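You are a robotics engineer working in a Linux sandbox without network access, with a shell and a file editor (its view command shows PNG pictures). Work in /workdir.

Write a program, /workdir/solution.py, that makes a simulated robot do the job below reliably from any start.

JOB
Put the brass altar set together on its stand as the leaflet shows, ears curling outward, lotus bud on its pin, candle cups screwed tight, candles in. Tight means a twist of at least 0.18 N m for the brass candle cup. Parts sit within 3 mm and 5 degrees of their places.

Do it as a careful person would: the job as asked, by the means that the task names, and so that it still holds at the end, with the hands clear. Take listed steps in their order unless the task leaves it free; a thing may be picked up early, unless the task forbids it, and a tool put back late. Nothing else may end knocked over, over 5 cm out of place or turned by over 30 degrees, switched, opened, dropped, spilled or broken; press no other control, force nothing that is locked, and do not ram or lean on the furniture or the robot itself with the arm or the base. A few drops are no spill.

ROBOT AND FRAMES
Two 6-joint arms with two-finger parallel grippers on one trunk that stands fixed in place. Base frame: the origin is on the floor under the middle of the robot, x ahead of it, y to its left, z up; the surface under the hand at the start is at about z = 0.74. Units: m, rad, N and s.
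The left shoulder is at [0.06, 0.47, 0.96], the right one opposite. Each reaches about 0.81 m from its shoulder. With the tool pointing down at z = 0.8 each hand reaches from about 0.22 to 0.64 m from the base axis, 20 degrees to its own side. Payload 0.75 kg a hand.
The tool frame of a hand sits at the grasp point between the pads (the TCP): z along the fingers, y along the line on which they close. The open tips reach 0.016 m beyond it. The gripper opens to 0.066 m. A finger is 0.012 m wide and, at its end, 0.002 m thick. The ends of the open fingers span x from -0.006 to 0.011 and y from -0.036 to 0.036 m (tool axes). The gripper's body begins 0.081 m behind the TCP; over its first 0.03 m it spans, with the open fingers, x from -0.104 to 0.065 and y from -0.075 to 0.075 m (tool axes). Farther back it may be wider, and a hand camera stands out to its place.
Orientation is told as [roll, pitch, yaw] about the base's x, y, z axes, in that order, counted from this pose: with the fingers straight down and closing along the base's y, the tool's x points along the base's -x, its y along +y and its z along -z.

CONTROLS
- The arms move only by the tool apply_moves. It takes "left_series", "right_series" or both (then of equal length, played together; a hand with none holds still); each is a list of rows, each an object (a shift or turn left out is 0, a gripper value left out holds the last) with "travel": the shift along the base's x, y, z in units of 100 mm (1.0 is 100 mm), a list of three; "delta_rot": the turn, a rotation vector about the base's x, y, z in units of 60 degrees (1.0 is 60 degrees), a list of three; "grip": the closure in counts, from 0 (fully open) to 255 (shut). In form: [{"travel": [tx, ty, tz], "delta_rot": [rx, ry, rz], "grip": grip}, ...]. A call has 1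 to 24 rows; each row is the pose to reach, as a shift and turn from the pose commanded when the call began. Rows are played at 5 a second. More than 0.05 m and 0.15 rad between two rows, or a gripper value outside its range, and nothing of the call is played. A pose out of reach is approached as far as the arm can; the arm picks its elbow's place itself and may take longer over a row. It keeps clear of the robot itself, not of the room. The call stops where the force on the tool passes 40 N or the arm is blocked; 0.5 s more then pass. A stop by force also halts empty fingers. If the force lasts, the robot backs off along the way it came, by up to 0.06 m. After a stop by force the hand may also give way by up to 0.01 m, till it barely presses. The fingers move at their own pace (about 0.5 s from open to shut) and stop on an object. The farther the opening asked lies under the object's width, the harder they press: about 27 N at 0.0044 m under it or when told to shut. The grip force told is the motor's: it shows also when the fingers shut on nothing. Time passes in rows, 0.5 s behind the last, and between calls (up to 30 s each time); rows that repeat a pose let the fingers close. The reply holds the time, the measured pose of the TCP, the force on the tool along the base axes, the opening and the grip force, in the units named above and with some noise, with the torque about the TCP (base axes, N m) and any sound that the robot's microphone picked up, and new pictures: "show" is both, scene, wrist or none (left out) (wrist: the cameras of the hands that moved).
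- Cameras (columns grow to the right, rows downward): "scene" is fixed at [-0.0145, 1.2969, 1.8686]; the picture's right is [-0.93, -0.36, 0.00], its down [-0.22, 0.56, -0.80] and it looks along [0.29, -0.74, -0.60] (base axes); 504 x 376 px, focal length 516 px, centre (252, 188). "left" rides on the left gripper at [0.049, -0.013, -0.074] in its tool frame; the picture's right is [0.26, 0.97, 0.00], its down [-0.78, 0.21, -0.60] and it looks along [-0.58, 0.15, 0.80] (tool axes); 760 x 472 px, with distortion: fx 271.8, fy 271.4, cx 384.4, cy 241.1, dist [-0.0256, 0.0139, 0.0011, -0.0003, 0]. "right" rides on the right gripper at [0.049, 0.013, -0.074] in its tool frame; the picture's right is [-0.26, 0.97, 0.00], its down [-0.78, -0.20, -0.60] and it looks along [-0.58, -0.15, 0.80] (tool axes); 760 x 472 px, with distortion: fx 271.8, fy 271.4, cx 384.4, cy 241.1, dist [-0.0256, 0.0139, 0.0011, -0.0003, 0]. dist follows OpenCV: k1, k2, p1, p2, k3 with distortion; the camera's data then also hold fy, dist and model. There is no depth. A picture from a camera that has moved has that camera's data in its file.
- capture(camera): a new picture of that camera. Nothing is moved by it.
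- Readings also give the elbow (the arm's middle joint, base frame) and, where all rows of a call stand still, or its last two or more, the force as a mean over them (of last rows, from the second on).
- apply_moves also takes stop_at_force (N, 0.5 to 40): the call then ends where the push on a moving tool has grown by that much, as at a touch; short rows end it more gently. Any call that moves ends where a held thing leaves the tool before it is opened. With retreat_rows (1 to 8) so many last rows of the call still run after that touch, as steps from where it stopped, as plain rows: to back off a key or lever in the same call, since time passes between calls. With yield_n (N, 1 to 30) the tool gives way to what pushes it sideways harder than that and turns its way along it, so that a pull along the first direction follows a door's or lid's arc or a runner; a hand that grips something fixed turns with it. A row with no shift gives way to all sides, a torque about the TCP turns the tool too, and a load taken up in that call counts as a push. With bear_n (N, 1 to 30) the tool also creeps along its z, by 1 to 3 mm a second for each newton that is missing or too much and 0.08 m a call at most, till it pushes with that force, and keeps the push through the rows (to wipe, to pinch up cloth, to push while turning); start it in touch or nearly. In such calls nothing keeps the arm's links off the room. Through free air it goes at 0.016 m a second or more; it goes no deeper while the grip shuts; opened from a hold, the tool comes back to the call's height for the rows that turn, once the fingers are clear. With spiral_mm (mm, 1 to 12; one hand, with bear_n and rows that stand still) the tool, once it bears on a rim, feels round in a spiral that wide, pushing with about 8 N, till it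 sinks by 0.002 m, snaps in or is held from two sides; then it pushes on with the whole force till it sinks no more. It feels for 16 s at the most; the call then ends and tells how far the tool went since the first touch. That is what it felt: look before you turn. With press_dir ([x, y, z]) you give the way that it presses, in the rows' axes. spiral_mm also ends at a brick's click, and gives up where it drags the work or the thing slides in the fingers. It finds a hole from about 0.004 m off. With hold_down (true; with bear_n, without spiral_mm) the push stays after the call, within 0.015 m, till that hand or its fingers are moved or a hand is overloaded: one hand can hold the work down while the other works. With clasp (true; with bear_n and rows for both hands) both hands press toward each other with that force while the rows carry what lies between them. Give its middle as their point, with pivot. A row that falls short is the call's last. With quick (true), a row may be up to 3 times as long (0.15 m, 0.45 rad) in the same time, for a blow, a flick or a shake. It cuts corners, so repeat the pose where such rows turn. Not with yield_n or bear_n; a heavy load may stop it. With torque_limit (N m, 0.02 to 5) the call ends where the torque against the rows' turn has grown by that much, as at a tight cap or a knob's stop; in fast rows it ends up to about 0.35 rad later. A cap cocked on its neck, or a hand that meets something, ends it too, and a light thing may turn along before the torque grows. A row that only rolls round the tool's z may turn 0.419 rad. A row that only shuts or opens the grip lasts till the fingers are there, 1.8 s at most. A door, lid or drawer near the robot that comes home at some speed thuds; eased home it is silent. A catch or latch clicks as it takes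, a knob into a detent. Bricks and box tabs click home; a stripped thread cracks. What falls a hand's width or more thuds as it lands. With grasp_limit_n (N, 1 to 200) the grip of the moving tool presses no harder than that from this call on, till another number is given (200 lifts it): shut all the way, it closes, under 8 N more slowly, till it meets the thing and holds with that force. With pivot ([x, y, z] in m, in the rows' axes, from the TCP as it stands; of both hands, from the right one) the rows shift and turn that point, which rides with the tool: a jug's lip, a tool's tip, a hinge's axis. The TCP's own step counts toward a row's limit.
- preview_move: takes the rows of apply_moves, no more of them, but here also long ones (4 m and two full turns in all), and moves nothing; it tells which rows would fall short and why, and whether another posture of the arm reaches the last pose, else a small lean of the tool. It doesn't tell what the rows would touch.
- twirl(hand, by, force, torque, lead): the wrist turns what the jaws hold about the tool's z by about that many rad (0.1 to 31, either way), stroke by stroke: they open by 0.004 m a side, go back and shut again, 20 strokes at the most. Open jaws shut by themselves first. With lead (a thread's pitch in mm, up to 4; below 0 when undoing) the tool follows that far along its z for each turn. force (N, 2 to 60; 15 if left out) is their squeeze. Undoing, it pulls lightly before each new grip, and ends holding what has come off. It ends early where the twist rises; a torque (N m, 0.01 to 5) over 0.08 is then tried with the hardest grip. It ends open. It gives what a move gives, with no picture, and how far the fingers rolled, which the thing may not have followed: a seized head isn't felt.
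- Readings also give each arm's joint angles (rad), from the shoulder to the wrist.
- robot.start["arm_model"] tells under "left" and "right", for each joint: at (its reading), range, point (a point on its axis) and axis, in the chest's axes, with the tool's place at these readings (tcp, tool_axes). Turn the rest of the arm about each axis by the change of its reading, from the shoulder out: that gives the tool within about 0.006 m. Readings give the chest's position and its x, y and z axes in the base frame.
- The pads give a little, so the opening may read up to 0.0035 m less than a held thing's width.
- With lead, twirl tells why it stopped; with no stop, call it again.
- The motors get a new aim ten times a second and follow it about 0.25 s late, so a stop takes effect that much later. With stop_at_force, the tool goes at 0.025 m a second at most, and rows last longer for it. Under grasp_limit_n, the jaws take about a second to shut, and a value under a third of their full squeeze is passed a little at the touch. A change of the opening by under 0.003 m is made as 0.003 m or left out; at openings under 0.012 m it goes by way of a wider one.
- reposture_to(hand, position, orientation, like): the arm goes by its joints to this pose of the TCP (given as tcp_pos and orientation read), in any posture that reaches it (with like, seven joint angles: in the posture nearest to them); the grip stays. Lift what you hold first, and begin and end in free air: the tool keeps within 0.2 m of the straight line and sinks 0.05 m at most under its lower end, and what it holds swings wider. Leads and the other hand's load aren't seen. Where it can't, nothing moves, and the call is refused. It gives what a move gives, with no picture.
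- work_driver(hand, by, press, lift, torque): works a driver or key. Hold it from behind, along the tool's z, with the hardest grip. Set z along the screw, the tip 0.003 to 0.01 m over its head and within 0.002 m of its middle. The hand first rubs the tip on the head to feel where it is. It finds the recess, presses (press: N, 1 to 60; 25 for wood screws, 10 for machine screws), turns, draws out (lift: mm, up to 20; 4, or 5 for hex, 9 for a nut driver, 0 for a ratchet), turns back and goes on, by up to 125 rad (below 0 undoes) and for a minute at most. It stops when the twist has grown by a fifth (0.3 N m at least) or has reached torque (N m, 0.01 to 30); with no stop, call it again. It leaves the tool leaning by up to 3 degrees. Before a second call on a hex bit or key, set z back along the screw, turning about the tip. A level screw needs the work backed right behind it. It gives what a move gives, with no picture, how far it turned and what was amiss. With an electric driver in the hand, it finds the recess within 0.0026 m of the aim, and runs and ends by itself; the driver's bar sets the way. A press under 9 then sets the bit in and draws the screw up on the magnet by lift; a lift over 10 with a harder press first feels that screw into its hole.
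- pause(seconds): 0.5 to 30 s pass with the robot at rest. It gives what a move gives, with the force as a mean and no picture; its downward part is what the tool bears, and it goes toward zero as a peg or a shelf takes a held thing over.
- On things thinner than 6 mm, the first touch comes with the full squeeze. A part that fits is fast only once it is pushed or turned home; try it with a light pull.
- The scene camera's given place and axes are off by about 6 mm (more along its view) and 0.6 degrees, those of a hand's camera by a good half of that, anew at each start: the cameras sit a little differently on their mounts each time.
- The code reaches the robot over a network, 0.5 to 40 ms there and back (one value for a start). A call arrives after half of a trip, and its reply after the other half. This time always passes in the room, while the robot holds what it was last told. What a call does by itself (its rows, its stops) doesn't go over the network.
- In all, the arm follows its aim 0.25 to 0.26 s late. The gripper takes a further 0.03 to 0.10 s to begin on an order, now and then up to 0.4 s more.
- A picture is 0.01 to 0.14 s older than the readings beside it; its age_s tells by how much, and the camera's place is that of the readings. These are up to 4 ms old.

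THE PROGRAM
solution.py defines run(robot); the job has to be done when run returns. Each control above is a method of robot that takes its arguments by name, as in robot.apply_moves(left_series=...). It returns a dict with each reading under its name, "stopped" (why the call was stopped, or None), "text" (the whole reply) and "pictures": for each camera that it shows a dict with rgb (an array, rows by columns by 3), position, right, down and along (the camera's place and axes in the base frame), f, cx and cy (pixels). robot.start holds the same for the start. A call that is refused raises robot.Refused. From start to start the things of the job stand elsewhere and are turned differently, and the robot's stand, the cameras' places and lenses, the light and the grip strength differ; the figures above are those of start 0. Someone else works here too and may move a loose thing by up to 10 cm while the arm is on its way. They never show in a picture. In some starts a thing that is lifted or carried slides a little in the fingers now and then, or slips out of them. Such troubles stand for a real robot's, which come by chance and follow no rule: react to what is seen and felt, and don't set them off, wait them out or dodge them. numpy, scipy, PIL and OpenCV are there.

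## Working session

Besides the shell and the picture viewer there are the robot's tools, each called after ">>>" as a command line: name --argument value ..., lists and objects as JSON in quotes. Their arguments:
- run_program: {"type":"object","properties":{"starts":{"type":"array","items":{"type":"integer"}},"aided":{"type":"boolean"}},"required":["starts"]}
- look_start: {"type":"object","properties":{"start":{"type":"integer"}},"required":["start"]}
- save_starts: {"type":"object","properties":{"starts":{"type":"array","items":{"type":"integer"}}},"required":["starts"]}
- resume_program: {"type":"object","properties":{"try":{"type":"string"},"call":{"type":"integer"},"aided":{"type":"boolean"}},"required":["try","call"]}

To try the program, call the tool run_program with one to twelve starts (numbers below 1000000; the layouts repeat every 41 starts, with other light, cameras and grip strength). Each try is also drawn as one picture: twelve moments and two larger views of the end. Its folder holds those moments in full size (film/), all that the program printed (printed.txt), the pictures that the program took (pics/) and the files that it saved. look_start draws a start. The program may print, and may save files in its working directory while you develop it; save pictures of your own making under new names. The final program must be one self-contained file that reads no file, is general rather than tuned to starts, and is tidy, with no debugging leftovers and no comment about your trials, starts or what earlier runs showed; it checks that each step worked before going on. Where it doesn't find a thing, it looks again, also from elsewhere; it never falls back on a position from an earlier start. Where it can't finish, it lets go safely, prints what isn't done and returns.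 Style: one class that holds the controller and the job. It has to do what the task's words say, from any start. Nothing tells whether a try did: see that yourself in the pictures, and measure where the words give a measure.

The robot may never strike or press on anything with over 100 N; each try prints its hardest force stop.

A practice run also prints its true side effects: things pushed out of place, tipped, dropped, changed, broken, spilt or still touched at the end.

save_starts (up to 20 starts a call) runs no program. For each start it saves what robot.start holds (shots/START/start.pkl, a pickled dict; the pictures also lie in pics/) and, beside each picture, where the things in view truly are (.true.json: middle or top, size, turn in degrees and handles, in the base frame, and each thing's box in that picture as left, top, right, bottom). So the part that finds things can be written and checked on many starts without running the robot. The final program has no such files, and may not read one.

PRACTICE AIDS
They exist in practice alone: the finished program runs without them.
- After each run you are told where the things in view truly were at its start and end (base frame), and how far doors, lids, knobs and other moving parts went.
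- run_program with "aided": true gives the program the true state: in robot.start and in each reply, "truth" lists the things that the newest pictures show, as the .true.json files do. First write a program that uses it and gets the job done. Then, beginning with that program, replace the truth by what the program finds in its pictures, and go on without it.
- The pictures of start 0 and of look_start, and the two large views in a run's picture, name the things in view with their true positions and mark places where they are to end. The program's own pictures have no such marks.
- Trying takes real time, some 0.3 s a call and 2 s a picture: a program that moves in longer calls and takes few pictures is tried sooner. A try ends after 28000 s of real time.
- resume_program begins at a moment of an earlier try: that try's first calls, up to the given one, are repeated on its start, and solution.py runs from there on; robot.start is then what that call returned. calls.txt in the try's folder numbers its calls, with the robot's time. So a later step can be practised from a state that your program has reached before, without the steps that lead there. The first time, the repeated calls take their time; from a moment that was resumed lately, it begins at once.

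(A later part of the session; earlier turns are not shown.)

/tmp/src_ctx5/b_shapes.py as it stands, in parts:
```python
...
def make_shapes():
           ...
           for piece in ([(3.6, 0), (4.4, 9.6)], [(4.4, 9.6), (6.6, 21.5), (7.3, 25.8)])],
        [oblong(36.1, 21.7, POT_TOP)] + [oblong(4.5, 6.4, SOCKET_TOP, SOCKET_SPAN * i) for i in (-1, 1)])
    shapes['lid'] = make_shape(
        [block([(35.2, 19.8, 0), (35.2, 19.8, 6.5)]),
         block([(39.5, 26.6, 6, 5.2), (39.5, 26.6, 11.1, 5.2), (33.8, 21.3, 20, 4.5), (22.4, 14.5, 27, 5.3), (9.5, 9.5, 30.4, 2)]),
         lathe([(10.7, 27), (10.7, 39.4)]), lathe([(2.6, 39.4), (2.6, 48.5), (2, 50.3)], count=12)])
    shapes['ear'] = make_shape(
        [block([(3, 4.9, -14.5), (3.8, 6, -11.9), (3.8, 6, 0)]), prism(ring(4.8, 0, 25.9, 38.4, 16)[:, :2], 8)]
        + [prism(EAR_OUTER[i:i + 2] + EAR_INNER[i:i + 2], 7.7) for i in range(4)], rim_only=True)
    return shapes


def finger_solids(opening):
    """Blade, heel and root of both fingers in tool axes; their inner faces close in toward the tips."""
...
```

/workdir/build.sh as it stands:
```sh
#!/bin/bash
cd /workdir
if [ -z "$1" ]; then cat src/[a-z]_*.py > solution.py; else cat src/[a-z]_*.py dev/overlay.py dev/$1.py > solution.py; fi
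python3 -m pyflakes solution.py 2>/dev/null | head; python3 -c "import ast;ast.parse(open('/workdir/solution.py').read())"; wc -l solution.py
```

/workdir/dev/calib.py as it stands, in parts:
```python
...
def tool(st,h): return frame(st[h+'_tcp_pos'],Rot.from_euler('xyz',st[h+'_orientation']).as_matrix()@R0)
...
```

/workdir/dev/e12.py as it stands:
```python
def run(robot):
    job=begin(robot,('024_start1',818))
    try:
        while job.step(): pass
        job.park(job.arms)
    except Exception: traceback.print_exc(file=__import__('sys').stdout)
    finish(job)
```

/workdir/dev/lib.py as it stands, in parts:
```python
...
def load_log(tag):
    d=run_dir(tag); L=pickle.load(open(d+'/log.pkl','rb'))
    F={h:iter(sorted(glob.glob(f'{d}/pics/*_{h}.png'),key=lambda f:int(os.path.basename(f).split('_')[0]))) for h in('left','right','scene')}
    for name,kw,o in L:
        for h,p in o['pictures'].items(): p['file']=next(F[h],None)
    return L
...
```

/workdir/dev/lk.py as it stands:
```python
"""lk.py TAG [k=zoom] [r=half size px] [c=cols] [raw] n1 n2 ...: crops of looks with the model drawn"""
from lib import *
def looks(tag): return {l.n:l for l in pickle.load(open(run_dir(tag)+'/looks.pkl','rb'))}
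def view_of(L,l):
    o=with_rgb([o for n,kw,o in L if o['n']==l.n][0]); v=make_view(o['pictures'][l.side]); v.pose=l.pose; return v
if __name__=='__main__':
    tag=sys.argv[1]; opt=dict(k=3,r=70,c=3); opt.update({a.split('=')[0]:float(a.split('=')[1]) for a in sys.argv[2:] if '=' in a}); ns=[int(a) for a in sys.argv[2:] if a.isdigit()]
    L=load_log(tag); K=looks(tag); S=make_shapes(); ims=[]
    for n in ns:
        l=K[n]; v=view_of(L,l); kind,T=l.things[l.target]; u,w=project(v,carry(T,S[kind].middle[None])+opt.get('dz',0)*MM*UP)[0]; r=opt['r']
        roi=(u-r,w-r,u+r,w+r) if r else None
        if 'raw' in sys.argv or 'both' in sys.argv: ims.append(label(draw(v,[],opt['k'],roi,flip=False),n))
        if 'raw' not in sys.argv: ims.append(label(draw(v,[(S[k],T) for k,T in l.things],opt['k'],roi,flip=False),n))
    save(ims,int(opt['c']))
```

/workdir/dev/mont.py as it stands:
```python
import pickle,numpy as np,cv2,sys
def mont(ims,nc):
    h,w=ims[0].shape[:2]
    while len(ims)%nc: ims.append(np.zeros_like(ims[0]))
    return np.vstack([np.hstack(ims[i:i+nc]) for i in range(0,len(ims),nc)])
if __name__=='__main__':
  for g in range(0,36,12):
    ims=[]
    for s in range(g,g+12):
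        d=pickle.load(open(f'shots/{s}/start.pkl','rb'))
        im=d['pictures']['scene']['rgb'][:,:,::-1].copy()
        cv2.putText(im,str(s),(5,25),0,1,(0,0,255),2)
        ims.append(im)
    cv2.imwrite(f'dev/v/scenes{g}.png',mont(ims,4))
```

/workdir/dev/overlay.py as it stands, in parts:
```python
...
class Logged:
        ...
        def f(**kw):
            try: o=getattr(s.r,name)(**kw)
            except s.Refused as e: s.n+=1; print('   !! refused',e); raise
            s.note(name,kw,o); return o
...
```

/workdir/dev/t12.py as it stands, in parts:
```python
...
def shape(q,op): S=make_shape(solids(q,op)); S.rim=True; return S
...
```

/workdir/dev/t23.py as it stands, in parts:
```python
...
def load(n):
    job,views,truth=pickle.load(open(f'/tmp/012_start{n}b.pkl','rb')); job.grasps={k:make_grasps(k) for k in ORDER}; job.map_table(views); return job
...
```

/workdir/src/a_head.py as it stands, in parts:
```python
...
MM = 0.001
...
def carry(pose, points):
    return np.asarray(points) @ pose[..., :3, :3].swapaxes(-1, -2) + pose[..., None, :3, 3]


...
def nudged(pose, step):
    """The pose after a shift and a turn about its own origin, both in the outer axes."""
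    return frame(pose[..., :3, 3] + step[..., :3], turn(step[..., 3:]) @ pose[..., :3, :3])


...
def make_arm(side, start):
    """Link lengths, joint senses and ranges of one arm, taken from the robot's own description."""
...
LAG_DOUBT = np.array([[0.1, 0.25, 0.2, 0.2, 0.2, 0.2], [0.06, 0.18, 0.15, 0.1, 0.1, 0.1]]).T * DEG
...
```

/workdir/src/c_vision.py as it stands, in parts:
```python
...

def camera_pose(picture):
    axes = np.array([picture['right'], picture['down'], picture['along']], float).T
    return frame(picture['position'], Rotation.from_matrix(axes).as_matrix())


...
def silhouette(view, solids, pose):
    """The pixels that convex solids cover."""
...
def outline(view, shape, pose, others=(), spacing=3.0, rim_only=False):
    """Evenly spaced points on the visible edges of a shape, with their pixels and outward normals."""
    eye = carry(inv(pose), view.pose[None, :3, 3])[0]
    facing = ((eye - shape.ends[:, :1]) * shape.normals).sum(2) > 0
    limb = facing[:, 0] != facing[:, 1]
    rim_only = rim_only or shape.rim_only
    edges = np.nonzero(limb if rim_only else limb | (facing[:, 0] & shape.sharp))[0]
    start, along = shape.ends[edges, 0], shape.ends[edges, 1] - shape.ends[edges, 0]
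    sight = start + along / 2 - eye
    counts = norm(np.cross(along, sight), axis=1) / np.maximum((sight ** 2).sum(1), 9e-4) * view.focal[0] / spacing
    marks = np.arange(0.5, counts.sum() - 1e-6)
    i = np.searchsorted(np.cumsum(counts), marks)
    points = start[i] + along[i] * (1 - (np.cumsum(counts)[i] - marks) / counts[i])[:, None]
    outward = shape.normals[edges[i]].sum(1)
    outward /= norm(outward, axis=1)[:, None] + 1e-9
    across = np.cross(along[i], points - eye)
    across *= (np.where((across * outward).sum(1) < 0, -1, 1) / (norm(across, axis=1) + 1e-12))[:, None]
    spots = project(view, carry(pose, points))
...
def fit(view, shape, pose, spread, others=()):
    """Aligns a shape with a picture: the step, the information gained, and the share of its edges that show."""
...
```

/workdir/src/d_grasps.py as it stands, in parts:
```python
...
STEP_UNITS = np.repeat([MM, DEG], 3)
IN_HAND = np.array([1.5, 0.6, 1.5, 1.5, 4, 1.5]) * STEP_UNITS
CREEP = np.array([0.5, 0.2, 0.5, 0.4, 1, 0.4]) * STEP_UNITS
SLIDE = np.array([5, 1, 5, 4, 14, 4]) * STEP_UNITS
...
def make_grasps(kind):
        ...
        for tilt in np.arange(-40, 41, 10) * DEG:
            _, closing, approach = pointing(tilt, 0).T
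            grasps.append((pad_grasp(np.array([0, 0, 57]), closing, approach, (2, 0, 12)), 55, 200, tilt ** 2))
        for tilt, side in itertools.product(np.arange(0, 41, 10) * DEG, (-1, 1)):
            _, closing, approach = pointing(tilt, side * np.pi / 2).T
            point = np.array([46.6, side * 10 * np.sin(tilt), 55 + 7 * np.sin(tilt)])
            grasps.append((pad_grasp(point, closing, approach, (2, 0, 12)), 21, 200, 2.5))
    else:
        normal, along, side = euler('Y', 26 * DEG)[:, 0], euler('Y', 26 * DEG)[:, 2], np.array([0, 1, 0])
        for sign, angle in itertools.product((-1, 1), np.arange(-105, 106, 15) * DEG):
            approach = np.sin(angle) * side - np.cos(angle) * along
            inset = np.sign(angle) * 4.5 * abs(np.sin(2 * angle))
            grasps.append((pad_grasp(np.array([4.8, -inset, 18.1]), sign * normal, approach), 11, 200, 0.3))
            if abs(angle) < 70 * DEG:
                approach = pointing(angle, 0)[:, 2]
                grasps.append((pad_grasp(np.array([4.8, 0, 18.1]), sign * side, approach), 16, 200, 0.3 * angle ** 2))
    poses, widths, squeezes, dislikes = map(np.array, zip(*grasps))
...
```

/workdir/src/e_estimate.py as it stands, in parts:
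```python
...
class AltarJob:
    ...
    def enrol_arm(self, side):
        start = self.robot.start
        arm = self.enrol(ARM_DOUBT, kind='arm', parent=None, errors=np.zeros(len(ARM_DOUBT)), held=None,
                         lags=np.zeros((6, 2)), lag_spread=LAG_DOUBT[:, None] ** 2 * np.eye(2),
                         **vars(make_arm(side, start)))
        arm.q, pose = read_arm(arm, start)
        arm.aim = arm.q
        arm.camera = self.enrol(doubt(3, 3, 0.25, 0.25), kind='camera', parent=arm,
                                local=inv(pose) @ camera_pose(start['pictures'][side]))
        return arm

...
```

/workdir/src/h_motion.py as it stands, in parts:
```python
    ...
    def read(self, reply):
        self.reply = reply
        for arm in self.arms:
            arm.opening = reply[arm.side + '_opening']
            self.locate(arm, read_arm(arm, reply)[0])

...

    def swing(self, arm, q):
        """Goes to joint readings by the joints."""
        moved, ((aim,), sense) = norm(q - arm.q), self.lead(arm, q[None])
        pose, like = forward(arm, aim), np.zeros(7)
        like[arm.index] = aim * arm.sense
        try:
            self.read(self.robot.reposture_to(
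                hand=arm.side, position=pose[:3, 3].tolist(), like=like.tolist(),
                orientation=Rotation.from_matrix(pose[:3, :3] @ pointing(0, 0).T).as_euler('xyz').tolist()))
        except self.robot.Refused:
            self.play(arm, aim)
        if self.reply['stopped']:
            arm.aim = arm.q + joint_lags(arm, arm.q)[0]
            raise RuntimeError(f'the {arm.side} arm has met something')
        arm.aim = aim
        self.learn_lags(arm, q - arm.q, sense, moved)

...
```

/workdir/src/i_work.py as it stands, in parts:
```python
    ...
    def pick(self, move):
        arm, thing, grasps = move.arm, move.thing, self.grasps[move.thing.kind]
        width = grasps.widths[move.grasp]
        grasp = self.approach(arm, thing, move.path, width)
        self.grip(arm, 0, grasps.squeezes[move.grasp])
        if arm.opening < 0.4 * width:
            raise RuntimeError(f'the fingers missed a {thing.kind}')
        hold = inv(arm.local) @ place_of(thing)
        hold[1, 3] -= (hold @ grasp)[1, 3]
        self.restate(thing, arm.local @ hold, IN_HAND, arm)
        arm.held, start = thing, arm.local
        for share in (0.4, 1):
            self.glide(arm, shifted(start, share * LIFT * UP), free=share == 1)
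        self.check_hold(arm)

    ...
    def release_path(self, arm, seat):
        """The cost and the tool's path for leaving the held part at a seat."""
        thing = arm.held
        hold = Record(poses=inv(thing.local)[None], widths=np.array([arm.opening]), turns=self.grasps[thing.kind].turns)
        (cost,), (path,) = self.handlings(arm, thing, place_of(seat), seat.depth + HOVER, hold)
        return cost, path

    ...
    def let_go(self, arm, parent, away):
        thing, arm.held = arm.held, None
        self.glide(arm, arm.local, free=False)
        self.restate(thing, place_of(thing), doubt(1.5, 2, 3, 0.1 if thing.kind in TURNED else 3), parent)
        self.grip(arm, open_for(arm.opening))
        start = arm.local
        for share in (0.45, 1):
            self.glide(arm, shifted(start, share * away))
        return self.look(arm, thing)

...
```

```bash
cd /workdir; grep -v "swing" runs/025_start1/printed.txt | cut -c1-175 | sed -n 1,125p | sed 's/ lags.*//'
```

```text
CK #818 t=979 
PICK pot left at [294.4 254.9] cost 3.4 tilt 40 head -167 -> seat [476.2 -45.7]
    grip #823 open 37.4 force 0.2
    glide #824 z 112.0 err [-0.  -0.8 -0.7 -0.2  0.   0.2] F [ 3.4 -2.7 -1.6]
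  look #825 pot sup 0.58 n628 sur 1.5 step [-1.4 -0.2  1.1  0.1  0.2  0.1] | stand 0.00 0.0 | at [293.5 254.6  -0. ] lean 0.0 true [295. 257.] z[ 0. 74.] tilt 0 yaw -76.0 
    glide #826 z 88.9 err [ 0.3  0.1  0.4 -0.3  0.1 -0.1] F [1.3 0.5 1.1]
  look #827 pot sup 0.54 n694 sur 0.5 step [ 0.   0.2  0.2  0.   0.1 -0.2] | stand 0.00 0.0 | at [293.6 254.8  -0. ] lean 0.1 true [295. 257.] z[ 0. 74.] tilt 0 yaw -76.0 
    glide #828 z 75.6 err [ 0.1 -1.8  1.  -0.1 -0.1  0.1] F [ 0.7 -0.4  0.8]
    glide #829 z 69.9 err [ 1.3 -0.1  0.8 -0.1 -0.1  0.2] F [ 1.1 -0.2  2.6]
    glide #830 z 69.9 err [ 0.8 -0.1  0.5 -0.1 -0.1  0.2] F [ 1.1 -1.3  3.6]
    grip #831 open 20.8 force 32.9
    glide #832 z 88.4 err [-0.1  1.5 -1.  -0.2 -0.4 -1.1] F [ 0.8 -0.6 -7.8]
    glide #833 z 115.4 err [-0.5  0.8 -1.7 -0.4 -0.2 -1. ] F [ 0.1  0.3 -7.2]
  look #834 pot sup 0.47 n622 sur 1.2 step [ 0.5 -0.7  0.5 -0.5 -0.   0.6] | stand 0.00 0.0 | at [294.4 254.7  43.4] lean 0.9 true [295. 258.] z[ 42. 117.] tilt 0 yaw -77.0 
  look #841 pot sup 0.46 n623 sur 3.1 step [ 0.1 -0.9  0.7 -0.9 -0.3  0.1] | stand 0.69 2.2 | at [477.5 -39.3  39.1] lean 0.3 true [483. -35.] z[ 39. 113.] tilt 0 yaw 90.0 bad
    glide #842 z 118.6 err [ 0.1 -0.7 -1.1  0.2  0.5 -0.5] F [ 3.5 -4.2 -8.5]
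  look #843 pot sup 0.47 n626 sur 1.2 step [ 0.2  0.  -0.5  0.3 -0.  -0.2] | stand 0.65 1.3 | at [475.8 -46.9  47.1] lean 0.5 true [481. -42.] z[ 46. 121.] tilt 0 yaw 89.0 bad
    glide #844 z 111.8 err [-0.3  0.4 -2.6  0.3  0.2 -0.7] F [ 3.2 -3.8 -6.1]
    glide #845 z 111.8 err [ 0.8 -0.6  0.3  0.1 -0.1 -0.6] F [-2.1  3.5 -6. ]
    glide #846 z 108.8 err [-0.6  0.7  0.4  0.3  0.  -0.3] F [-0.3 -0.5 -3.9]
    glide #847 z 105.8 err [-0.3 -0.5  0.1  0.  -0.  -0.2] F [ 0.8 -1.  -3.1]
    glide #848 z 102.8 err [-0.6  0.4  0.7  0.1 -0.1 -0.2] F [-0.2 -0.1 -3.6]
    glide #849 z 99.8 err [-0.8  0.7  1.9  0.2 -0.2 -0.3] F [-2.3  3.5 -4.2]
    glide #850 z 96.8 err [-0.9  0.5  3.6 -0.3 -0.2  0.4] F [-3.   7.2 -0.7]
    glide #851 z 93.8 err [-0.3 -0.4  6.7 -0.2 -0.3  0.1] F [-4.4  5.8  1.4]
    glide #852 z 90.8 err [ 1.1 -0.2  9.2 -0.4 -0.7  0.2] F [-6.1  8.4  8.3]
    glide #853 z 87.8 err [ 1.2 -0.3 12.2 -0.5 -0.8  0.1] F [-5.7  5.9  9.6]
    glide #854 z 100.0 err [-0.   0.1  0.   0.   0.   0. ] F [-2.5  2.3  2.3]
    grip #855 open 36.8 force 0.0
    glide #856 z 119.0 err [-1.2 -2.7  9.8 -1.3 -0.4  0.5] F [ 4.8 -5.3 -2.2]
    glide #857 z 142.2 err [ 1.  -0.8  6.8 -0.6 -0.4 -0.2] F [ 4.1 -5.7  0. ]
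  look #858 pot sup 0.56 n622 sur 1.0 step [-1.4 -0.3  0.5  0.1  0.4 -0.9] | stand 0.64 1.1 | at [477.1 -46.7  30.8] lean 0.6 true [482. -41.] z[ 30. 104.] tilt 0 yaw 89.0 
CK #858 t=1022 
PICK ear right at [ 251.8 -402.5] cost 2.3 tilt 1 head 125 -> seat [475.3 -94.9]
    grip #864 open 32.3 force 0.1
    glide #865 z 102.6 err [-1.4 -0.2 -0.6  0.3  0.3 -0.3] F [-1.4 -0.5 -2. ]
  look #866 ear sup 0.73 n51 sur 0.5 step [ 0.1  0.1 -0.   0.3 -0.3  0.9] | stand  | at [ 251.9 -402.4   20.1] lean 0.8 true [ 262. -412.] z[ 4. 64.] tilt 3 yaw -84.0 
    glide #867 z 72.4 err [-0.2 -1.5  1.1 -0.1  0.1  0.6] F [ 2.1 -0.8  1.7]
  look #868 ear sup 0.75 n61 sur 0.7 step [ 0.2  0.4 -0.1  0.5 -0.4  0.3] | stand  | at [ 252.1 -402.    20. ] lean 1.2 true [ 262. -412.] z[ 4. 64.] tilt 3 yaw -84.0 
    glide #869 z 55.0 err [ 0.5 -0.1 -0.2 -0.1 -0.1  0.4] F [0.9 0.5 2. ]
    glide #870 z 47.6 err [-0.3  0.4  0.2  0.2 -0.2  0.2] F [0.8 0.  1. ]
    grip #871 open 15.4 force 33.3
    glide #872 z 65.6 err [-0.6  1.2 -0.5  0.2 -0.2 -0.6] F [-0.8  0.2 -5.5]
    glide #873 z 92.6 err [ 0.9  1.8 -1.   0.1 -0.1 -0.2] F [ 0.4 -0.7 -4.5]
  look #874 ear sup 0.73 n64 sur 0.4 step [ 0.   0.1  0.5  0.3 -0.2  0.4] | stand  | at [ 252.7 -401.    65.3] lean 1.6 true [ 262. -410.] z[ 48. 109.] tilt 3 yaw -84.0 
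  look #880 ear sup 0.58 n65 sur 1.0 step [ 0.1  0.4 -0.3  0.6  0.3  0.5] | stand 0.63 1.8 | at [474.1 -95.5 126.1] lean 0.1 true [ 479. -103.] z[110. 170.] tilt 1 yaw -91.0 
    glide #881 z 144.8 err [-0.1 -0.7 -2.1 -0.2  0.4  0. ] F [1.5 0.6 0.7]
  look #882 ear sup 0.61 n68 sur 0.7 step [-0.1  0.4 -0.4  0.2  0.3 -0.1] | stand 0.59 1.7 | at [475.4 -95.7 114.8] lean 0.2 true [ 481. -103.] z[100. 159.] tilt 0 yaw -91.0 
    glide #883 z 138.0 err [ 1.1 -1.9 -1.1 -0.1  0.1 -0.4] F [ 7.7  7.9 -0.9]
    glide #884 z 138.0 err [ 1.4 -0.5  1.9 -0.2 -0.3  0.2] F [ 2.5  1.8 -3. ]
    glide #885 z 138.0 err [-1.1 -1.3 -3.3 -0.3  0.1 -0.1] F [3.5 3.  0.9]
    glide #886 z 135.0 err [-0.9 -0.5  0.1 -0.   0.1 -0.2] F [-5.4 -4.7 -1.4]
    glide #887 z 132.0 err [ 0.3  0.2  1.3  0.1 -0.1  0. ] F [-3.8 -4.4  0.6]
    glide #888 z 129.0 err [-1.1  0.8 -2.5  0.2 -0.1  0.2] F [4.7 4.7 1.2]
    glide #889 z 126.0 err [-1.2  0.6  0.4  0.2 -0.   0.2] F [-0.3  0.1 -0.2]
    glide #890 z 123.0 err [-0.3  1.   3.   0.3 -0.2 -0. ] F [-2.  -2.2  0. ]
    glide #891 z 120.0 err [-0.4  0.7  1.2  0.3 -0.3  0.2] F [3.  3.9 1.6]
    glide #892 z 117.0 err [-0.4  0.7  3.9  0.2 -0.2  0.2] F [-3.8 -4.  -0.6]
    glide #893 z 114.0 err [ 0.1  0.9  5.6  0.4 -0.3  0.1] F [ 1.8  1.2 13.1]
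    glide #894 z 111.0 err [ 0.5  1.2  8.4  0.5 -0.4  0.1] F [-1.4 -0.4 13.4]
    glide #895 z 119.4 err [-1.2 -0.4  0.8 -0.1  0.3  0.1] F [ 0.   0.2 -1.2]
    grip #896 open 31.4 force 0.0
    glide #897 z 145.0 err [ 0.4 -0.1  2.9  0.  -0.  -0.1] F [-0.5  0.4 -3.5]
    glide #898 z 175.3 err [ 0.8 -0.1  2.3  0.  -0.  -0.1] F [ 0.6  0.1 -2.7]
  look #899 ear sup 0.67 n56 sur 0.8 step [ 0.2 -0.2  0.5  2.3  0.5 -0.3] | stand 0.64 2.2 | at [475.1 -94.6  92.8] lean 2.5 true [ 480. -102.] z[ 76. 136.] tilt 3 yaw -91.0 
CK #899 t=1063 
PICK ear right at [ 287.5 -162.4] cost 1.5 tilt 0 head -117 -> relay [270.  60.]
    grip #903 open 27.5 force 0.1
    glide #904 z 72.4 err [ 0.1  0.3 -0.4  0.1  0.1  0.6] F [ 1.6  3.9 -2. ]
  look #905 ear sup 0.55 n109 sur 0.8 step [ 0.6 -0.6  0.3  0.  -0.   0.2] | stand 0.58 1.4 | at [ 288.2 -163.     7.9] lean 90.0 true [ 283. -175.] z[ 0. 16.] tilt 90 yaw -76
    glide #906 z 42.2 err [ 0.   0.7 -0.1 -0.2  0.2  0.5] F [0.1 0.1 1. ]
  look #907 ear sup 0.59 n131 sur 0.9 step [-0.2  0.1  0.4  0.1  0.1  0. ] | stand 0.60 1.7 | at [ 287.9 -162.9    7.9] lean 90.0 true [ 283. -175.] z[ 0. 16.] tilt 90 yaw -76
    glide #908 z 24.9 err [-0.1 -0.1 -0.2 -0.1  0.1 -0. ] F [0.6 1.1 1.8]
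    glide #909 z 17.4 err [-0.1 -0.3 -0.4 -0.1  0.1 -0.2] F [0.  0.6 1.2]
    grip #910 open 9.0 force 32.7
    glide #911 z 34.8 err [ 0.5  0.7 -3.2  0.3 -0.2 -0.1] F [ 0.4 -0.2 -3.5]
    glide #912 z 61.8 err [-0.7 -0.9 -1.7  0.2 -0.2 -0. ] F [ 0.7  0.2 -4.5]
  look #913 ear sup 0.74 n96 sur 2.2 step [-0.3  1.2  0.5 -0.3 -0.2  2.1] | stand 0.51 1.6 | at [ 286.7 -162.8   51.8] lean 90.2 true [ 283. -175.] z[43. 59.] tilt 90 yaw -73.
  look #917 ear sup 0.74 n99 sur 0.7 step [-0.   0.1 -0.4 -0.2  0.2  0.1] | stand 0.75 0.7 | at [271.5  59.9  24.8] lean 89.6 true [289.  49.] z[17. 33.] tilt 90 yaw 2.0 
    glide #918 z 26.7 err [ 0.5 -1.6 -0.9 -0.2 -0.3  0.2] F [-0.6 -0.8  1.1]
  look #919 ear sup 0.74 n98 sur 0.3 step [-0.  -0.  -0.1 -0.2  0.2 -0. ] | stand 0.75 0.8 | at [269.6  57.5  14.8] lean 89.4 true [287.  47.] z[ 7. 23.] tilt 90 yaw 2.0 
    glide #920 z 19.7 err [-0.3  0.1  0.3  0.1  0.2 -0.1] F [-2.7 -5.8  1.3]
    glide #921 z 16.7 err [ 0.9  0.2  0.5 -0.1 -0.1 -0.1] F [-2.1 -7.4  1.6]
    glide #922 z 13.7 err [ 0.7  0.8  2.8  0.1 -0.1 -0.1] F [-0.8 -1.8  5.5]
    glide #923 z 10.7 err [ 0.7  0.8  5.8  0.1 -0.1 -0.1] F [-1.6 -4.7  9.9]
    glide #924 z 7.7 err [ 0.9  1.1  8.6  0.2 -0.1 -0.1] F [-3.3 -9.6 16. ]
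    glide #925 z 16.3 err [ 0.1  0.2  2.1 -0.2  0.1  0. ] F [-2.3 -5.  -0.9]
    grip #926 open 25.0 force 0.1
    glide #927 z 43.8 err [ 0.2  1.6  3.1  0.4 -0.   0.1] F [ 0.6  2.3 -2.4]
    glide #928 z 74.1 err [-0.9 -0.6 -1.4 -0.1  0.1 -0.2] F [ 0.1  0.6 -3.1]
  look #929 ear sup 0.66 n108 sur 0.8 step [ 0.4  0.2 -1.5  0.2 -0.5 -0.9] | stand 0.71 0.4 | at [271.3  61.4   8.4] lean 90.2 true [288.  50.] z[ 0. 16.] tilt 90 yaw 1.0 
CK #929 t=1094 
PICK ear left at [271.3  61.4] cost 1.1 tilt 15 head 113 -> seat [477.7   1.9]
    grip #935 open 26.6 force 0.0
    glide #936 z 72.4 err [ 1.8  0.6  0.3  0.3 -0.1  0.1] F [ 3.3 -3.2 -2. ]
  look #937 ear sup 0.67 n110 sur 0.9 step [ 0.9  0.5  0.3 -0.1  0.5 -0.5] | stand 0.66 0.9 | at [272.2  61.8   8.5] lean 90.1 true [288.  50.] z[ 0. 16.] tilt 90 yaw 1.0 
    glide #938 z 43.3 err [ 1.2  2.3 -1.6  0.2 -0.1  0.1] F [ 1.2 -1.5  1.3]
  look #939 ear sup 0.67 n136 sur 0.7 step [-0.1  0.1  0.   0.5 -0.2 -0.1] | stand 0.70 1.6 | at [272.1  61.8   8.5] lean 90.5 true [288.  50.] z[ 0. 16.] tilt 90 yaw 1.0 
    glide #940 z 26.4 err [ 1.5  1.6 -0.3 -0.1  0.   0.2] F [ 0.8 -0.8  0.4]
    glide #941 z 19.3 err [ 1.7  1.5 -0.8  0.  -0.   0.4] F [ 1.4 -1.7  2.2]
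    glide #942 z 19.3 err [-0.7  0.6 -0.3  0.3 -0.1 -0.2] F [-1.5  2.7 -1.1]
    grip #943 open 9.6 force 33.4
    glide #944 z 36.9 err [-0.   0.  -0.2  0.   0.   0.1] F [ 0.9 -1.2 -3.8]
    glide #945 z 63.9 err [ 0.7 -1.1  2.1  0.1  0.   0.2] F [ 1.1  0.4 -3.5]
  look #946 ear sup 0.64 n97 sur 2.9 step [-0.6  0.2 -0.5 -0.3 -3.2  3.4] | stand 0.67 0.7 | at [271.5  60.8  55.4] lean 90.3 true [288.  50.] z[47. 63.] tilt 90 yaw 4.0 
  look #953 ear sup 0.68 n96 sur 2.5 step [ 0.1 -0.   0.1 -0.5 -0.   2.3] | stand 0.70 1.3 | at [478.3   0.9 127.5] lean 0.9 true [483.  18.] z[112. 172.] tilt 2 yaw 86.0 bad 
    glide #954 z 138.6 err [-1.  -2.3 -1.4  0.4  0.2 -0.3] F [-0.4 -0.2  0.3]
  look #955 ear sup 0.63 n97 sur 1.1 step [ 0.1  0.  -0.  -0.1 -0.4  1. ] | stand 0.72 1.2 | at [477.   -0.3 114.4] lean 0.6 true [482.  17.] z[ 99. 159.] tilt 1 yaw 84.0 
    glide #956 z 131.6 err [ 0.4  0.2 -0.3 -0.2  0.1  0.1] F [ 3.  -4.8 -4.5]
    glide #957 z 128.6 err [ 0.2  0.9 -0.4 -0.3 -0.2 -0. ] F [-1.1  2.2  1.3]
    glide #958 z 125.6 err [ 1.   0.8  1.5  0.  -0.   0.4] F [-1.7  3.2  2.2]
    glide #959 z 122.6 err [ 1.7  0.3  4.6 -0.2 -0.7 -0.1] F [-3.5  3.8  6.1]
    glide #960 z 119.6 err [ 2.3  0.2  7.4 -0.3 -0.6  0.3] F [-6.1 10.   8.7]
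    glide #961 z 116.6 err [ 2.9 -0.1 10.4 -0.1 -1.4 -0.1] F [-4.5  7.5 12.1]
    glide #962 z 138.6 err [-0.1  2.1 -1.7 -0.1 -0.   0.2] F [ 2.5 -3.7 -3.9]
  look #963 ear sup 0.61 n98 sur 1.9 step [-0.4  0.3 -0.1  0.7  0.7  0.4] | stand 0.71 1.1 | at [477.3   4.4 114.3] lean 0.9 true [483.  21.] z[ 98. 159.] tilt 6 yaw 82.0 
    glide #964 z 131.5 err [ 0.2  0.5  3.9 -0.2 -0.1  0.1] F [ 0.4 -0.1 -0.1]
    glide #965 z 131.5 err [ 0.8 -0.7  1.1 -0.1 -0.2 -0.2] F [-2.   3.7  1.1]
    glide #966 z 131.5 err [ 0.7  1.5 -0.8  0.4  0.1  0.1] F [ 2.1 -1.8 -2.1]
    glide #967 z 128.5 err [ 0.6 -0.6  0.9 -0.2 -0.2 -0.1] F [-2.2  2.9  3.5]
    glide #968 z 125.5 err [ 0.7 -0.6  3.9 -0.9 -0.3  0.1] F [ 1.4 -0.4  4.2]
    glide #969 z 122.5 err [ 1.1 -1.6  6.7 -0.4 -0.5 -0.1] F [-3.4  4.6  8.4]
    glide #970 z 119.5 err [ 1.2 -2.   9.6 -0.6 -1.  -0.2] F [-1.8  2.5  8.7]
    glide #971 z 138.5 err [-1.5 -2.3 -2.3  0.2  0.1 -0.5] F [ 1.1  0.  -3.7]
  look #972 ear sup 0.61 n98 sur 0.6 step [-0.1  0.1 -0.1  0.2  0.4 -0.2] | stand 0.71 0.7 | at [476.5   0.  115.1] lean 0.7 true [482.  17.] z[ 99. 160.] tilt 5 yaw 85.0 
```

```bash
cd /workdir && python3 - <<'E'
p='src/c_vision.py'; s=open(p).read()
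a="    facing = ((eye - shape.ends[:, :1]) * shape.normals).sum(2) > 0\n"
assert a in s
s=s.replace(a,"    sight = eye - shape.ends.mean(1, keepdims=True)\n    facing = (sight * shape.normals).sum(2) > GRAZING * norm(sight, axis=2)\n")
s=s.replace("""    sight = start + along / 2 - eye
""","""    sight = sight[edges, 0]
""")
s=s.replace("def camera_pose(","GRAZING = 0.1  # a face seen flatter than this mirrors what lies behind it and doesn't show\n\n\ndef camera_pose(")
open(p,'w').write(s)
E
cd dev && cat > t46.py <<'E'
from lk import *
import lib
S=make_shapes()
def masked(L,l):
    v=view_of(L,l); c=silhouette(v,[s*MM for s in finger_solids(l.opening)],l.tool); v.free=cv2.erode(1-c,np.ones((7,7)),borderValue=0).astype(np.float32); return v
for tag,ns in(('025_start1',(880,882,953,955,963,972,1007,1014)),('024_start1',(982,984,993,1008,1048))):
    L=load_log(tag); K=looks(tag); O={o['n']:o for _,_,o in L}
    for n in ns:
        l=K[n]; v=masked(L,l); T=l.things[l.target][1]; A=np.kron(np.eye(2),l.tool[:3,:3]); out=[]
        t=min([t for t in O[n]['truth'] if 'ear' in t['name']],key=lambda t:norm(t['centre']-T[:3,3]))
        for g,rim in((0,True),(0,False),(.1,True),(.1,False),(.18,False)):
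            lib.GRAZING=g; S['ear'].rim_only=rim; P=T
            for it in range(2): f=fit(v,S['ear'],P,A@np.diag((IN_HAND*np.array([1,1,1,2,1,2]))**2)@A.T); P=nudged(P,f.step)
            out.append('%.2f y%.1f t%.1f'%(f.support,np.degrees(np.arctan2(P[1,0],P[0,0])),np.degrees(np.arccos(P[2,2]))))
        print(n,'true',t['yaw'],t['tilt'],' | '.join(out))
E
python3 t46.py
```

```text
880 true -91.0 1 0.61 y-90.1 t0.8 | 0.52 y-90.4 t0.7 | 0.65 y-90.1 t0.3 | 0.58 y-91.3 t0.7 | 0.55 y-91.9 t0.6
882 true -91.0 0 0.66 y-91.3 t1.8 | 0.51 y-91.3 t0.8 | 0.64 y-91.4 t1.9 | 0.65 y-91.7 t1.1 | 0.62 y-92.2 t1.2
953 true 86.0 2 0.73 y92.0 t1.1 | 0.68 y92.0 t1.1 | 0.76 y89.4 t1.0 | 0.69 y88.1 t0.7 | 0.69 y88.1 t0.7
955 true 84.0 1 0.67 y88.7 t2.7 | 0.61 y89.4 t0.5 | 0.67 y87.9 t2.2 | 0.62 y85.8 t0.6 | 0.62 y86.0 t0.6
963 true 82.0 6 0.64 y89.1 t1.0 | 0.59 y88.8 t7.6 | 0.75 y85.2 t6.8 | 0.68 y83.5 t6.8 | 0.68 y83.2 t6.6
972 true 85.0 5 0.60 y92.2 t0.9 | 0.58 y92.3 t3.1 | 0.71 y88.8 t5.8 | 0.65 y87.1 t5.8 | 0.66 y86.7 t5.7
1007 true 81.0 4 0.66 y88.9 t1.8 | 0.59 y88.9 t4.8 | 0.70 y86.7 t2.9 | 0.64 y84.6 t5.1 | 0.65 y86.9 t4.3
1014 true 80.0 4 0.65 y88.1 t3.5 | 0.60 y88.2 t5.5 | 0.72 y85.0 t4.9 | 0.64 y83.4 t4.5 | 0.63 y83.6 t4.6
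982 true 88.0 1 0.71 y92.8 t1.6 | 0.67 y92.8 t1.6 | 0.75 y90.8 t1.1 | 0.66 y90.2 t1.2 | 0.67 y90.4 t1.3
984 true 83.0 1 0.66 y88.0 t2.2 | 0.58 y87.8 t2.3 | 0.73 y85.1 t1.6 | 0.62 y84.4 t1.8 | 0.62 y84.8 t2.0
993 true 84.0 1 0.68 y89.1 t2.3 | 0.61 y89.6 t2.8 | 0.75 y86.6 t1.7 | 0.65 y85.8 t1.8 | 0.64 y86.3 t1.9
1008 true 83.0 1 0.67 y87.9 t2.4 | 0.60 y88.5 t2.8 | 0.75 y85.1 t1.8 | 0.63 y84.5 t1.9 | 0.62 y85.0 t2.1
1048 true 83.0 1 0.68 y88.7 t2.5 | 0.61 y88.4 t2.4 | 0.74 y85.3 t1.2 | 0.63 y84.7 t1.3 | 0.63 y85.0 t1.5
```

```bash
cd /workdir/dev && cat > t47.py <<'E'
from lk import *
for tag,ns in(('025_start1',(913,917,946,953)),('024_start1',(937,941,975,982))):
    K=looks(tag)
    for n in ns:
        l=K[n]; G=inv(l.things[l.target][1])@l.tool; c=G[:3,1]*np.sign(G[0,1]); print(n,np.degrees(np.arctan2(-c[2],c[0])).round(1),carry(G,np.array([[2,0,9.5]])*MM)*1e3,G[:3,2])
E
python3 t47.py; cd ..; python3 - <<'E'
def sub(f,a,b,n=1):
    p='src/'+f; s=open(p).read(); assert s.count(a)>=1,(f,a); open(p,'w').write(s.replace(a,b) if n==0 else s.replace(a,b,n))
sub('b_shapes.py',"for i in range(4)], rim_only=True)","for i in range(4)])")
sub('d_grasps.py',"IN_HAND = np.array([1.5, 0.6, 1.5, 1.5, 4, 1.5])","IN_HAND = np.array([1.5, 0.6, 1.5, 1, 3, 1.5])")
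sub('d_grasps.py',"CREEP = np.array([0.5, 0.2, 0.5, 0.4, 1, 0.4])","CREEP = np.array([0.5, 0.2, 0.5, 0.3, 1.5, 0.3])")
sub('h_motion.py',"    def swing(self","""    def load(self, arm, thing):
        \"\"\"Notes what the hand holds; what was learnt of the lags under another load no longer holds.\"\"\"
        arm.held, arm.lags, arm.lag_spread = thing, np.zeros((6, 2)), LAG_DOUBT[:, None] ** 2 * np.eye(2)

    def swing(self""")
sub('e_estimate.py',""", held=None,
                         lags=np.zeros((6, 2)), lag_spread=LAG_DOUBT[:, None] ** 2 * np.eye(2),
                         **vars(make_arm(side, start)))
""",""",
                         **vars(make_arm(side, start)))
        self.load(arm, None)
""")
sub('i_work.py',"        arm.held, start = thing, arm.local\n","        self.load(arm, thing)\n        start = arm.local\n")
sub('i_work.py',"        thing, arm.held = arm.held, None\n","        thing = arm.held\n        self.load(arm, None)\n")
E
```

```text
913 23.8 [[ 5.01 -1.15 17.85]] [-0.01 -1.   -0.  ]
917 23.7 [[ 5.02 -0.79 17.94]] [-0. -1. -0.]
946 22.6 [[ 4.14  2.04 17.78]] [-0.15 -0.96 -0.25]
953 22.3 [[ 4.11  1.93 17.78]] [-0.18 -0.95 -0.25]
937 24.7 [[ 5.55  0.64 19.14]] [-0.01 -1.    0.03]
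941 24.8 [[ 5.43  1.41 19.33]] [-0.01 -1.    0.02]
975 24.3 [[ 4.88  2.97 19.26]] [-0.14 -0.96 -0.24]
982 24.1 [[ 4.91  3.4  19.37]] [-0.21 -0.95 -0.25]
```

```bash
cd /workdir && sed -i "s/euler('Y', 26 \* DEG)/euler('Y', 23 * DEG)/g" src/d_grasps.py && sed -i "s/('024_start1',818)/('025_start1',929)/" dev/e12.py && ./build.sh e12
```

```text
1514 solution.py
```

>>> resume_program --try "025_start1" --call 929 --aided true

```text
start 1: the program ran to its end; ended at 1295 s after 197 calls; force stops 0; side effects: none; picture: runs/026_start1/film.png
truly, at the start (base frame, m): brass bell piece middle [0.553, 0.244, 0.755], turned -31.0 degrees; brass vase piece middle [0.395, -0.309, 0.763], turned -50.0 degrees; brass drip pan middle [0.462, 0.276, 0.747], turned 14.0 degrees; brass neck piece middle [0.588, -0.033, 0.752], turned -19.0 degrees; red altar candle middle [0.245, -0.249, 0.775], turned -84.0 degrees; brass censer ear middle [0.283, -0.175, 0.748], turned -76.0 degrees; brass bell piece middle [0.575, -0.406, 0.755], turned 80.0 degrees; brass vase piece middle [0.4, 0.201, 0.763], turned -72.0 degrees; brass drip pan middle [0.492, -0.437, 0.747], turned 70.0 degrees; brass neck piece middle [0.35, -0.133, 0.752], turned 5.0 degrees; red altar candle middle [0.249, -0.293, 0.775], turned -84.0 degrees; brass censer ear middle [0.262, -0.412, 0.774], turned -84.0 degrees; brass censer pot middle [0.295, 0.257, 0.777], turned -76.0 degrees; brass censer lid middle [0.342, -0.045, 0.765], turned 0.0 degrees; brass lotus bud middle [0.592, -0.153, 0.758], turned 1.0 degrees; brass candle cup middle [0.316, 0.063, 0.757], turned -166.0 degrees
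truly, at the end (base frame, m): brass bell piece middle [0.482, 0.094, 0.791], turned 14.0 degrees; brass vase piece middle [0.481, -0.175, 0.828], turned 16.0 degrees; brass drip pan middle [0.482, 0.095, 0.858], turned -9.0 degrees; brass neck piece middle [0.481, -0.175, 0.878], turned -36.0 degrees; red altar candle middle [0.48, -0.175, 0.937], turned -172.0 degrees; brass censer ear middle [0.482, 0.021, 0.846], turned 90.0 degrees; brass bell piece middle [0.48, -0.175, 0.791], turned 116.0 degrees; brass vase piece middle [0.482, 0.095, 0.828], turned -76.0 degrees; brass drip pan middle [0.481, -0.175, 0.858], turned 144.0 degrees; brass neck piece middle [0.482, 0.095, 0.878], turned -20.0 degrees; red altar candle middle [0.482, 0.095, 0.937], turned 178.0 degrees; brass censer ear middle [0.481, -0.102, 0.846], turned -90.0 degrees; brass censer pot middle [0.482, -0.041, 0.807], turned 90.0 degrees; brass censer lid middle [0.481, -0.04, 0.862], turned -90.0 degrees; brass lotus bud middle [0.48, -0.039, 0.895], turned -6.0 degrees; brass candle cup middle [0.482, 0.095, 0.907], turned -155.0 degrees
e sup 0.66 n109 sur 1.1 step [ 0.2  0.2  0.1  2.1 -1.7  0.1] | stand 0.00 0.0 | at [477.8  90.7 203. ] lean 3.2 true [481.  95.] z[202. 265.] tilt 1 yaw -180.0 
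    glide #1105 z 244.4 err [ 2.7 -1.9 -0.  -0.   0.1 -0.2] F [-6.3 -6.8 -1.1] lags -0.09/0.03 0.11/-0.07
  look #1106 candle sup 0.73 n109 sur 0.2 step [-0.  -0.1  0.  -0.1  0.  -0.1] | stand 0.00 0.0 | at [480.9  87.9 194.2] lean 0.2 true [485.  94.] z[193. 257.] tilt 4 yaw 179.0 
    glide #1107 z 237.3 err [ 1.5 -0.2 -0.3 -0.1 -0.1 -0.2] F [6.8 8.3 0.4] lags -0.16/0.07 0.28/0.06
    glide #1108 z 237.3 err [ 0.5 -0.1 -0.8  0.  -0.1 -0. ] F [ 6.8  9.  -0.1] lags -0.17/0.07 0.25/0.04
    glide #1109 z 234.3 err [-0.2 -0.7 -5.4 -0.  -0.  -0.2] F [2.7 6.  0.9] lags -0.17/0.07 0.25/0.04
    glide #1110 z 231.3 err [-0.3 -0.9 -3.8 -0.  -0.1 -0.2] F [-3.3 -3.2 -2. ] lags -0.17/0.07 0.25/0.04
    glide #1111 z 228.3 err [-0.3 -0.9 -0.9 -0.  -0.  -0.2] F [-4.6 -6.   0.2] lags -0.17/0.07 0.25/0.04
    glide #1112 z 225.3 err [-0.2 -0.8 -1.  -0.2  0.1 -0.2] F [-5.3 -6.8  0. ] lags -0.17/0.07 0.25/0.04
    glide #1113 z 222.3 err [ 0.4 -0.3 -0.6 -0.1 -0.1 -0.3] F [-0.1 -0.6  1.8] lags -0.17/0.07 0.25/0.04
    glide #1114 z 219.3 err [ 0.3 -0.4 -1.2 -0.2 -0.  -0.3] F [0.1 1.5 1.5] lags -0.17/0.07 0.25/0.04
    glide #1115 z 216.3 err [ 0.4 -0.5  0.7 -0.1 -0.1 -0.3] F [1.1 1.4 1.2] lags -0.17/0.07 0.25/0.04
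    glide #1116 z 213.3 err [ 0.7  0.4  3.2  0.3 -0.2 -0.4] F [0.  1.3 7.5] lags -0.17/0.07 0.25/0.04
    glide #1117 z 210.3 err [ 0.8  0.9  6.1  0.5 -0.4  0.1] F [ 0.4 -0.7  6.9] lags -0.17/0.07 0.25/0.04
    glide #1118 z 207.3 err [ 1.2  1.4  8.9  1.  -0.6 -0. ] F [-0.6 -0.2 10.4] lags -0.17/0.07 0.25/0.04
    glide #1119 z 204.3 err [ 1.3  1.8 11.5  1.4 -0.8  0. ] F [ 1.8  1.7 11. ] lags -0.17/0.07 0.25/0.04
    glide #1120 z 215.9 err [-0.3 -0.5  0.5 -0.1  0.1 -0. ] F [-2.5 -3.5 -0.9] lags 0.00/0.00 0.00/0.00
    grip #1121 open 28.2 force 0.0
    glide #1122 z 234.2 err [-0.2  2.8 -0.   0.2 -0.2  0.2] F [6.6 7.3 0.8] lags -0.16/0.07 0.33/0.17
    glide #1123 z 253.7 err [-0.  -0.9 -1.8  0.   0.  -0.1] F [4.9 6.5 0. ] lags -0.13/0.06 0.18/0.11
  look #1124 candle sup 0.70 n72 sur 0.3 step [ 0.1 -0.2  0.1 -0.8  0.5  0. ] | stand 0.00 0.0 | at [480.   91.7 166.7] lean 0.5 true [482.  95.] z[166. 229.] tilt 0 yaw 178.0 
CK #1124 t=1292 
    swing #1125 right q [26  9 84  5 51 -8] miss [ 0.3  0.1 -0.2  0.1  0.1 -0.1]
    swing #1126 right q [  0 -15 100   0  75   0] miss [-0.2  0.1  0.   0.2 -0.2  0. ]
```

```bash
cd /workdir && grep -v "swing" runs/026_start1/printed.txt | sed 's/ lags.*//; s/ step \[[^]]*\]//; s/| stand[^|]*//' | cut -c1-150 | awk '/glide/{ if ($0 ~ /err/) {split($0,a,"err"); printf "%s", ""; } } {print}' | grep -v "glide" ; grep -B6 "grip.*force 0" runs/026_start1/printed.txt | grep -v swing | sed 's/ lags.*//' | cut -c1-100 | grep -A4 -B1 "F.* [0-9][0-9]*\.[0-9]*\]$" | head -0
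```

```text
CK #929 t=1094 
PICK ear left at [271.3  61.4] cost 1.2 tilt 15 head 110 -> seat [477.7   1.9]
    grip #935 open 26.6 force 0.0
  look #937 ear sup 0.55 n128 sur 0.8 | at [271.9  61.8   8.9] lean 90.1 true [288.  50.] z[ 0. 16.] tilt 90 yaw 1.0 
  look #939 ear sup 0.53 n162 sur 0.7 | at [271.5  62.    9.2] lean 90.5 true [288.  50.] z[ 0. 16.] tilt 90 yaw 1.0 
    grip #944 open 9.6 force 32.4
  look #947 ear sup 0.51 n125 sur 0.8 | at [271.2  62.7  56.1] lean 91.1 true [287.  51.] z[46. 63.] tilt 90 yaw 1.0 
  look #954 ear sup 0.66 n125 sur 0.6 | at [477.3   2.5 126.6] lean 0.4 true [483.  21.] z[111. 171.] tilt 2 yaw 89.0 bad pan:0.23
  look #956 ear sup 0.66 n126 sur 0.4 | at [478.    3.1 116.9] lean 0.2 true [483.  21.] z[102. 162.] tilt 2 yaw 89.0 bad pan:0.08
    grip #968 open 25.6 force 0.0
  look #971 ear sup 0.71 n99 sur 0.8 | at [479.1   2.2  92.5] lean 1.1 true [482.  21.] z[ 76. 136.] tilt 2 yaw 90.0 
CK #971 t=1137 
PICK lid right at [337.5 -48.5] cost 0.3 tilt 22 head 104 -> seat [476.5 -46.4]
    grip #979 open 38.1 force 0.1
  look #981 lid sup 0.66 n209 sur 1.1 | at [337.6 -49.3   0.1] lean 0.1 true [342. -45.] z[ 0. 50.] tilt 0 yaw 0.0 
  look #983 lid sup 0.62 n242 sur 1.6 | at [338.1 -49.2   0.1] lean 0.1 true [342. -45.] z[ 0. 50.] tilt 0 yaw 0.0 
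    grip #988 open 20.5 force 33.4
  look #991 lid sup 0.65 n238 sur 0.5 | at [339.1 -48.6  43.7] lean 1.7 true [343. -44.] z[44. 94.] tilt 0 yaw 0.0 
  look #996 lid sup 0.57 n238 sur 0.9 | at [474.6 -44.7 125. ] lean 1.1 true [479. -39.] z[123. 175.] tilt 2 yaw -90.0 bad vase:0.32
  look #998 lid sup 0.60 n239 sur 0.3 | at [476.7 -43.6 115.9] lean 0.8 true [482. -38.] z[114. 166.] tilt 1 yaw -91.0 bad bell:0.31 bell:0.30 vase:0.
    grip #1008 open 36.5 force 0.0
  look #1011 lid sup 0.61 n207 sur 1.6 | at [477.3 -45.7  98.4] lean 0.5 true [482. -40.] z[ 97. 147.] tilt 0 yaw -91.0 
CK #1011 t=1178 
PICK bud right at [ 586.4 -159.7] cost 1.0 tilt 12 head 52 -> seat [477.  -45.5]
    grip #1016 open 43.5 force 0.0
  look #1018 bud sup 0.57 n82 sur 1.0 | at [ 585.7 -159.9    0. ] lean 0.0 true [ 592. -153.] z[ 0. 37.] tilt 0 yaw 1.0 bad pot:0.20
  look #1020 bud sup 0.56 n102 sur 1.2 | at [ 584.9 -159.9    0.1] lean 0.0 true [ 592. -153.] z[ 0. 37.] tilt 0 yaw 1.0 
    grip #1023 open 26.2 force 33.1
  look #1026 bud sup 0.60 n97 sur 1.2 | at [ 583.5 -159.9   42.8] lean 0.9 true [ 591. -152.] z[41. 78.] tilt 0 yaw 1.0 
  look #1029 bud sup 0.53 n98 sur 1.1 | at [476.7 -48.5 169. ] lean 0.6 true [484. -41.] z[165. 203.] tilt 2 yaw -7.0 bad pan:0.34
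  look #1031 bud sup 0.53 n99 sur 0.5 | at [480.3 -48.9 159.8] lean 0.7 true [488. -41.] z[156. 193.] tilt 1 yaw -8.0 
    grip #1043 open 42.2 force 0.0
  look #1046 bud sup 0.48 n81 sur 2.6 | at [475.3 -46.7 139.3] lean 2.4 true [480. -39.] z[137. 174.] tilt 0 yaw -6.0 
CK #1046 t=1212 
PICK candle right at [ 237.3 -252.5] cost 0.7 tilt 12 head 126 -> seat [ 474.  -180.7]
    grip #1050 open 29.1 force 0.1
  look #1052 candle sup 0.64 n56 sur 0.4 | at [ 237.2 -252.2    3.8] lean 0.2 true [ 244. -249.] z[ 4. 67.] tilt 0 yaw -84.0 
  look #1054 candle sup 0.66 n70 sur 0.5 | at [ 237.4 -252.4    3.8] lean 0.2 true [ 244. -249.] z[ 4. 67.] tilt 0 yaw -84.0 
    grip #1058 open 12.2 force 11.3
  look #1061 candle sup 0.66 n82 sur 1.5 | at [ 236.4 -252.2   46.8] lean 1.3 true [ 243. -250.] z[ 47. 110.] tilt 1 yaw -82.0 
  look #1065 candle sup 0.72 n82 sur 0.3 | at [ 473.3 -179.4  204.6] lean 0.4 true [ 479. -174.] z[204. 267.] tilt 2 yaw -172.0 bad neck:0.28
  look #1067 candle sup 0.67 n81 sur 0.4 | at [ 472.9 -180.7  193.8] lean 0.8 true [ 479. -175.] z[193. 257.] tilt 2 yaw -172.0 bad neck:0.24
    grip #1080 open 28.2 force 0.0
  look #1083 candle sup 0.64 n52 sur 0.6 | at [ 476.5 -179.2  164.8] lean 2.2 true [ 480. -175.] z[166. 229.] tilt 0 yaw -172.0 bad neck:0.31
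CK #1083 t=1250 
PICK candle right at [ 241.5 -296.2] cost 1.0 tilt 51 head 157 -> seat [478.2  89.4]
    grip #1088 open 28.2 force 0.1
  look #1090 candle sup 0.72 n73 sur 1.1 | at [ 240.4 -295.8    4.1] lean 0.5 true [ 247. -292.] z[ 4. 67.] tilt 0 yaw -83.0 bad holder:0.29
  look #1092 candle sup 0.75 n88 sur 0.7 | at [ 240.1 -295.3    4.1] lean 0.5 true [ 247. -292.] z[ 4. 67.] tilt 0 yaw -83.0 bad holder:0.32
    grip #1095 open 12.2 force 11.7
  look #1098 candle sup 0.72 n109 sur 1.1 | at [ 240.9 -296.2   50. ] lean 0.7 true [ 247. -292.] z[ 49. 112.] tilt 1 yaw -83.0 
  look #1104 candle sup 0.66 n109 sur 1.1 | at [477.8  90.7 203. ] lean 3.2 true [481.  95.] z[202. 265.] tilt 1 yaw -180.0 
  look #1106 candle sup 0.73 n109 sur 0.2 | at [480.9  87.9 194.2] lean 0.2 true [485.  94.] z[193. 257.] tilt 4 yaw 179.0 
    grip #1121 open 28.2 force 0.0
  look #1124 candle sup 0.70 n72 sur 0.3 | at [480.   91.7 166.7] lean 0.5 true [482.  95.] z[166. 229.] tilt 0 yaw 178.0 
CK #1124 t=1292 
```

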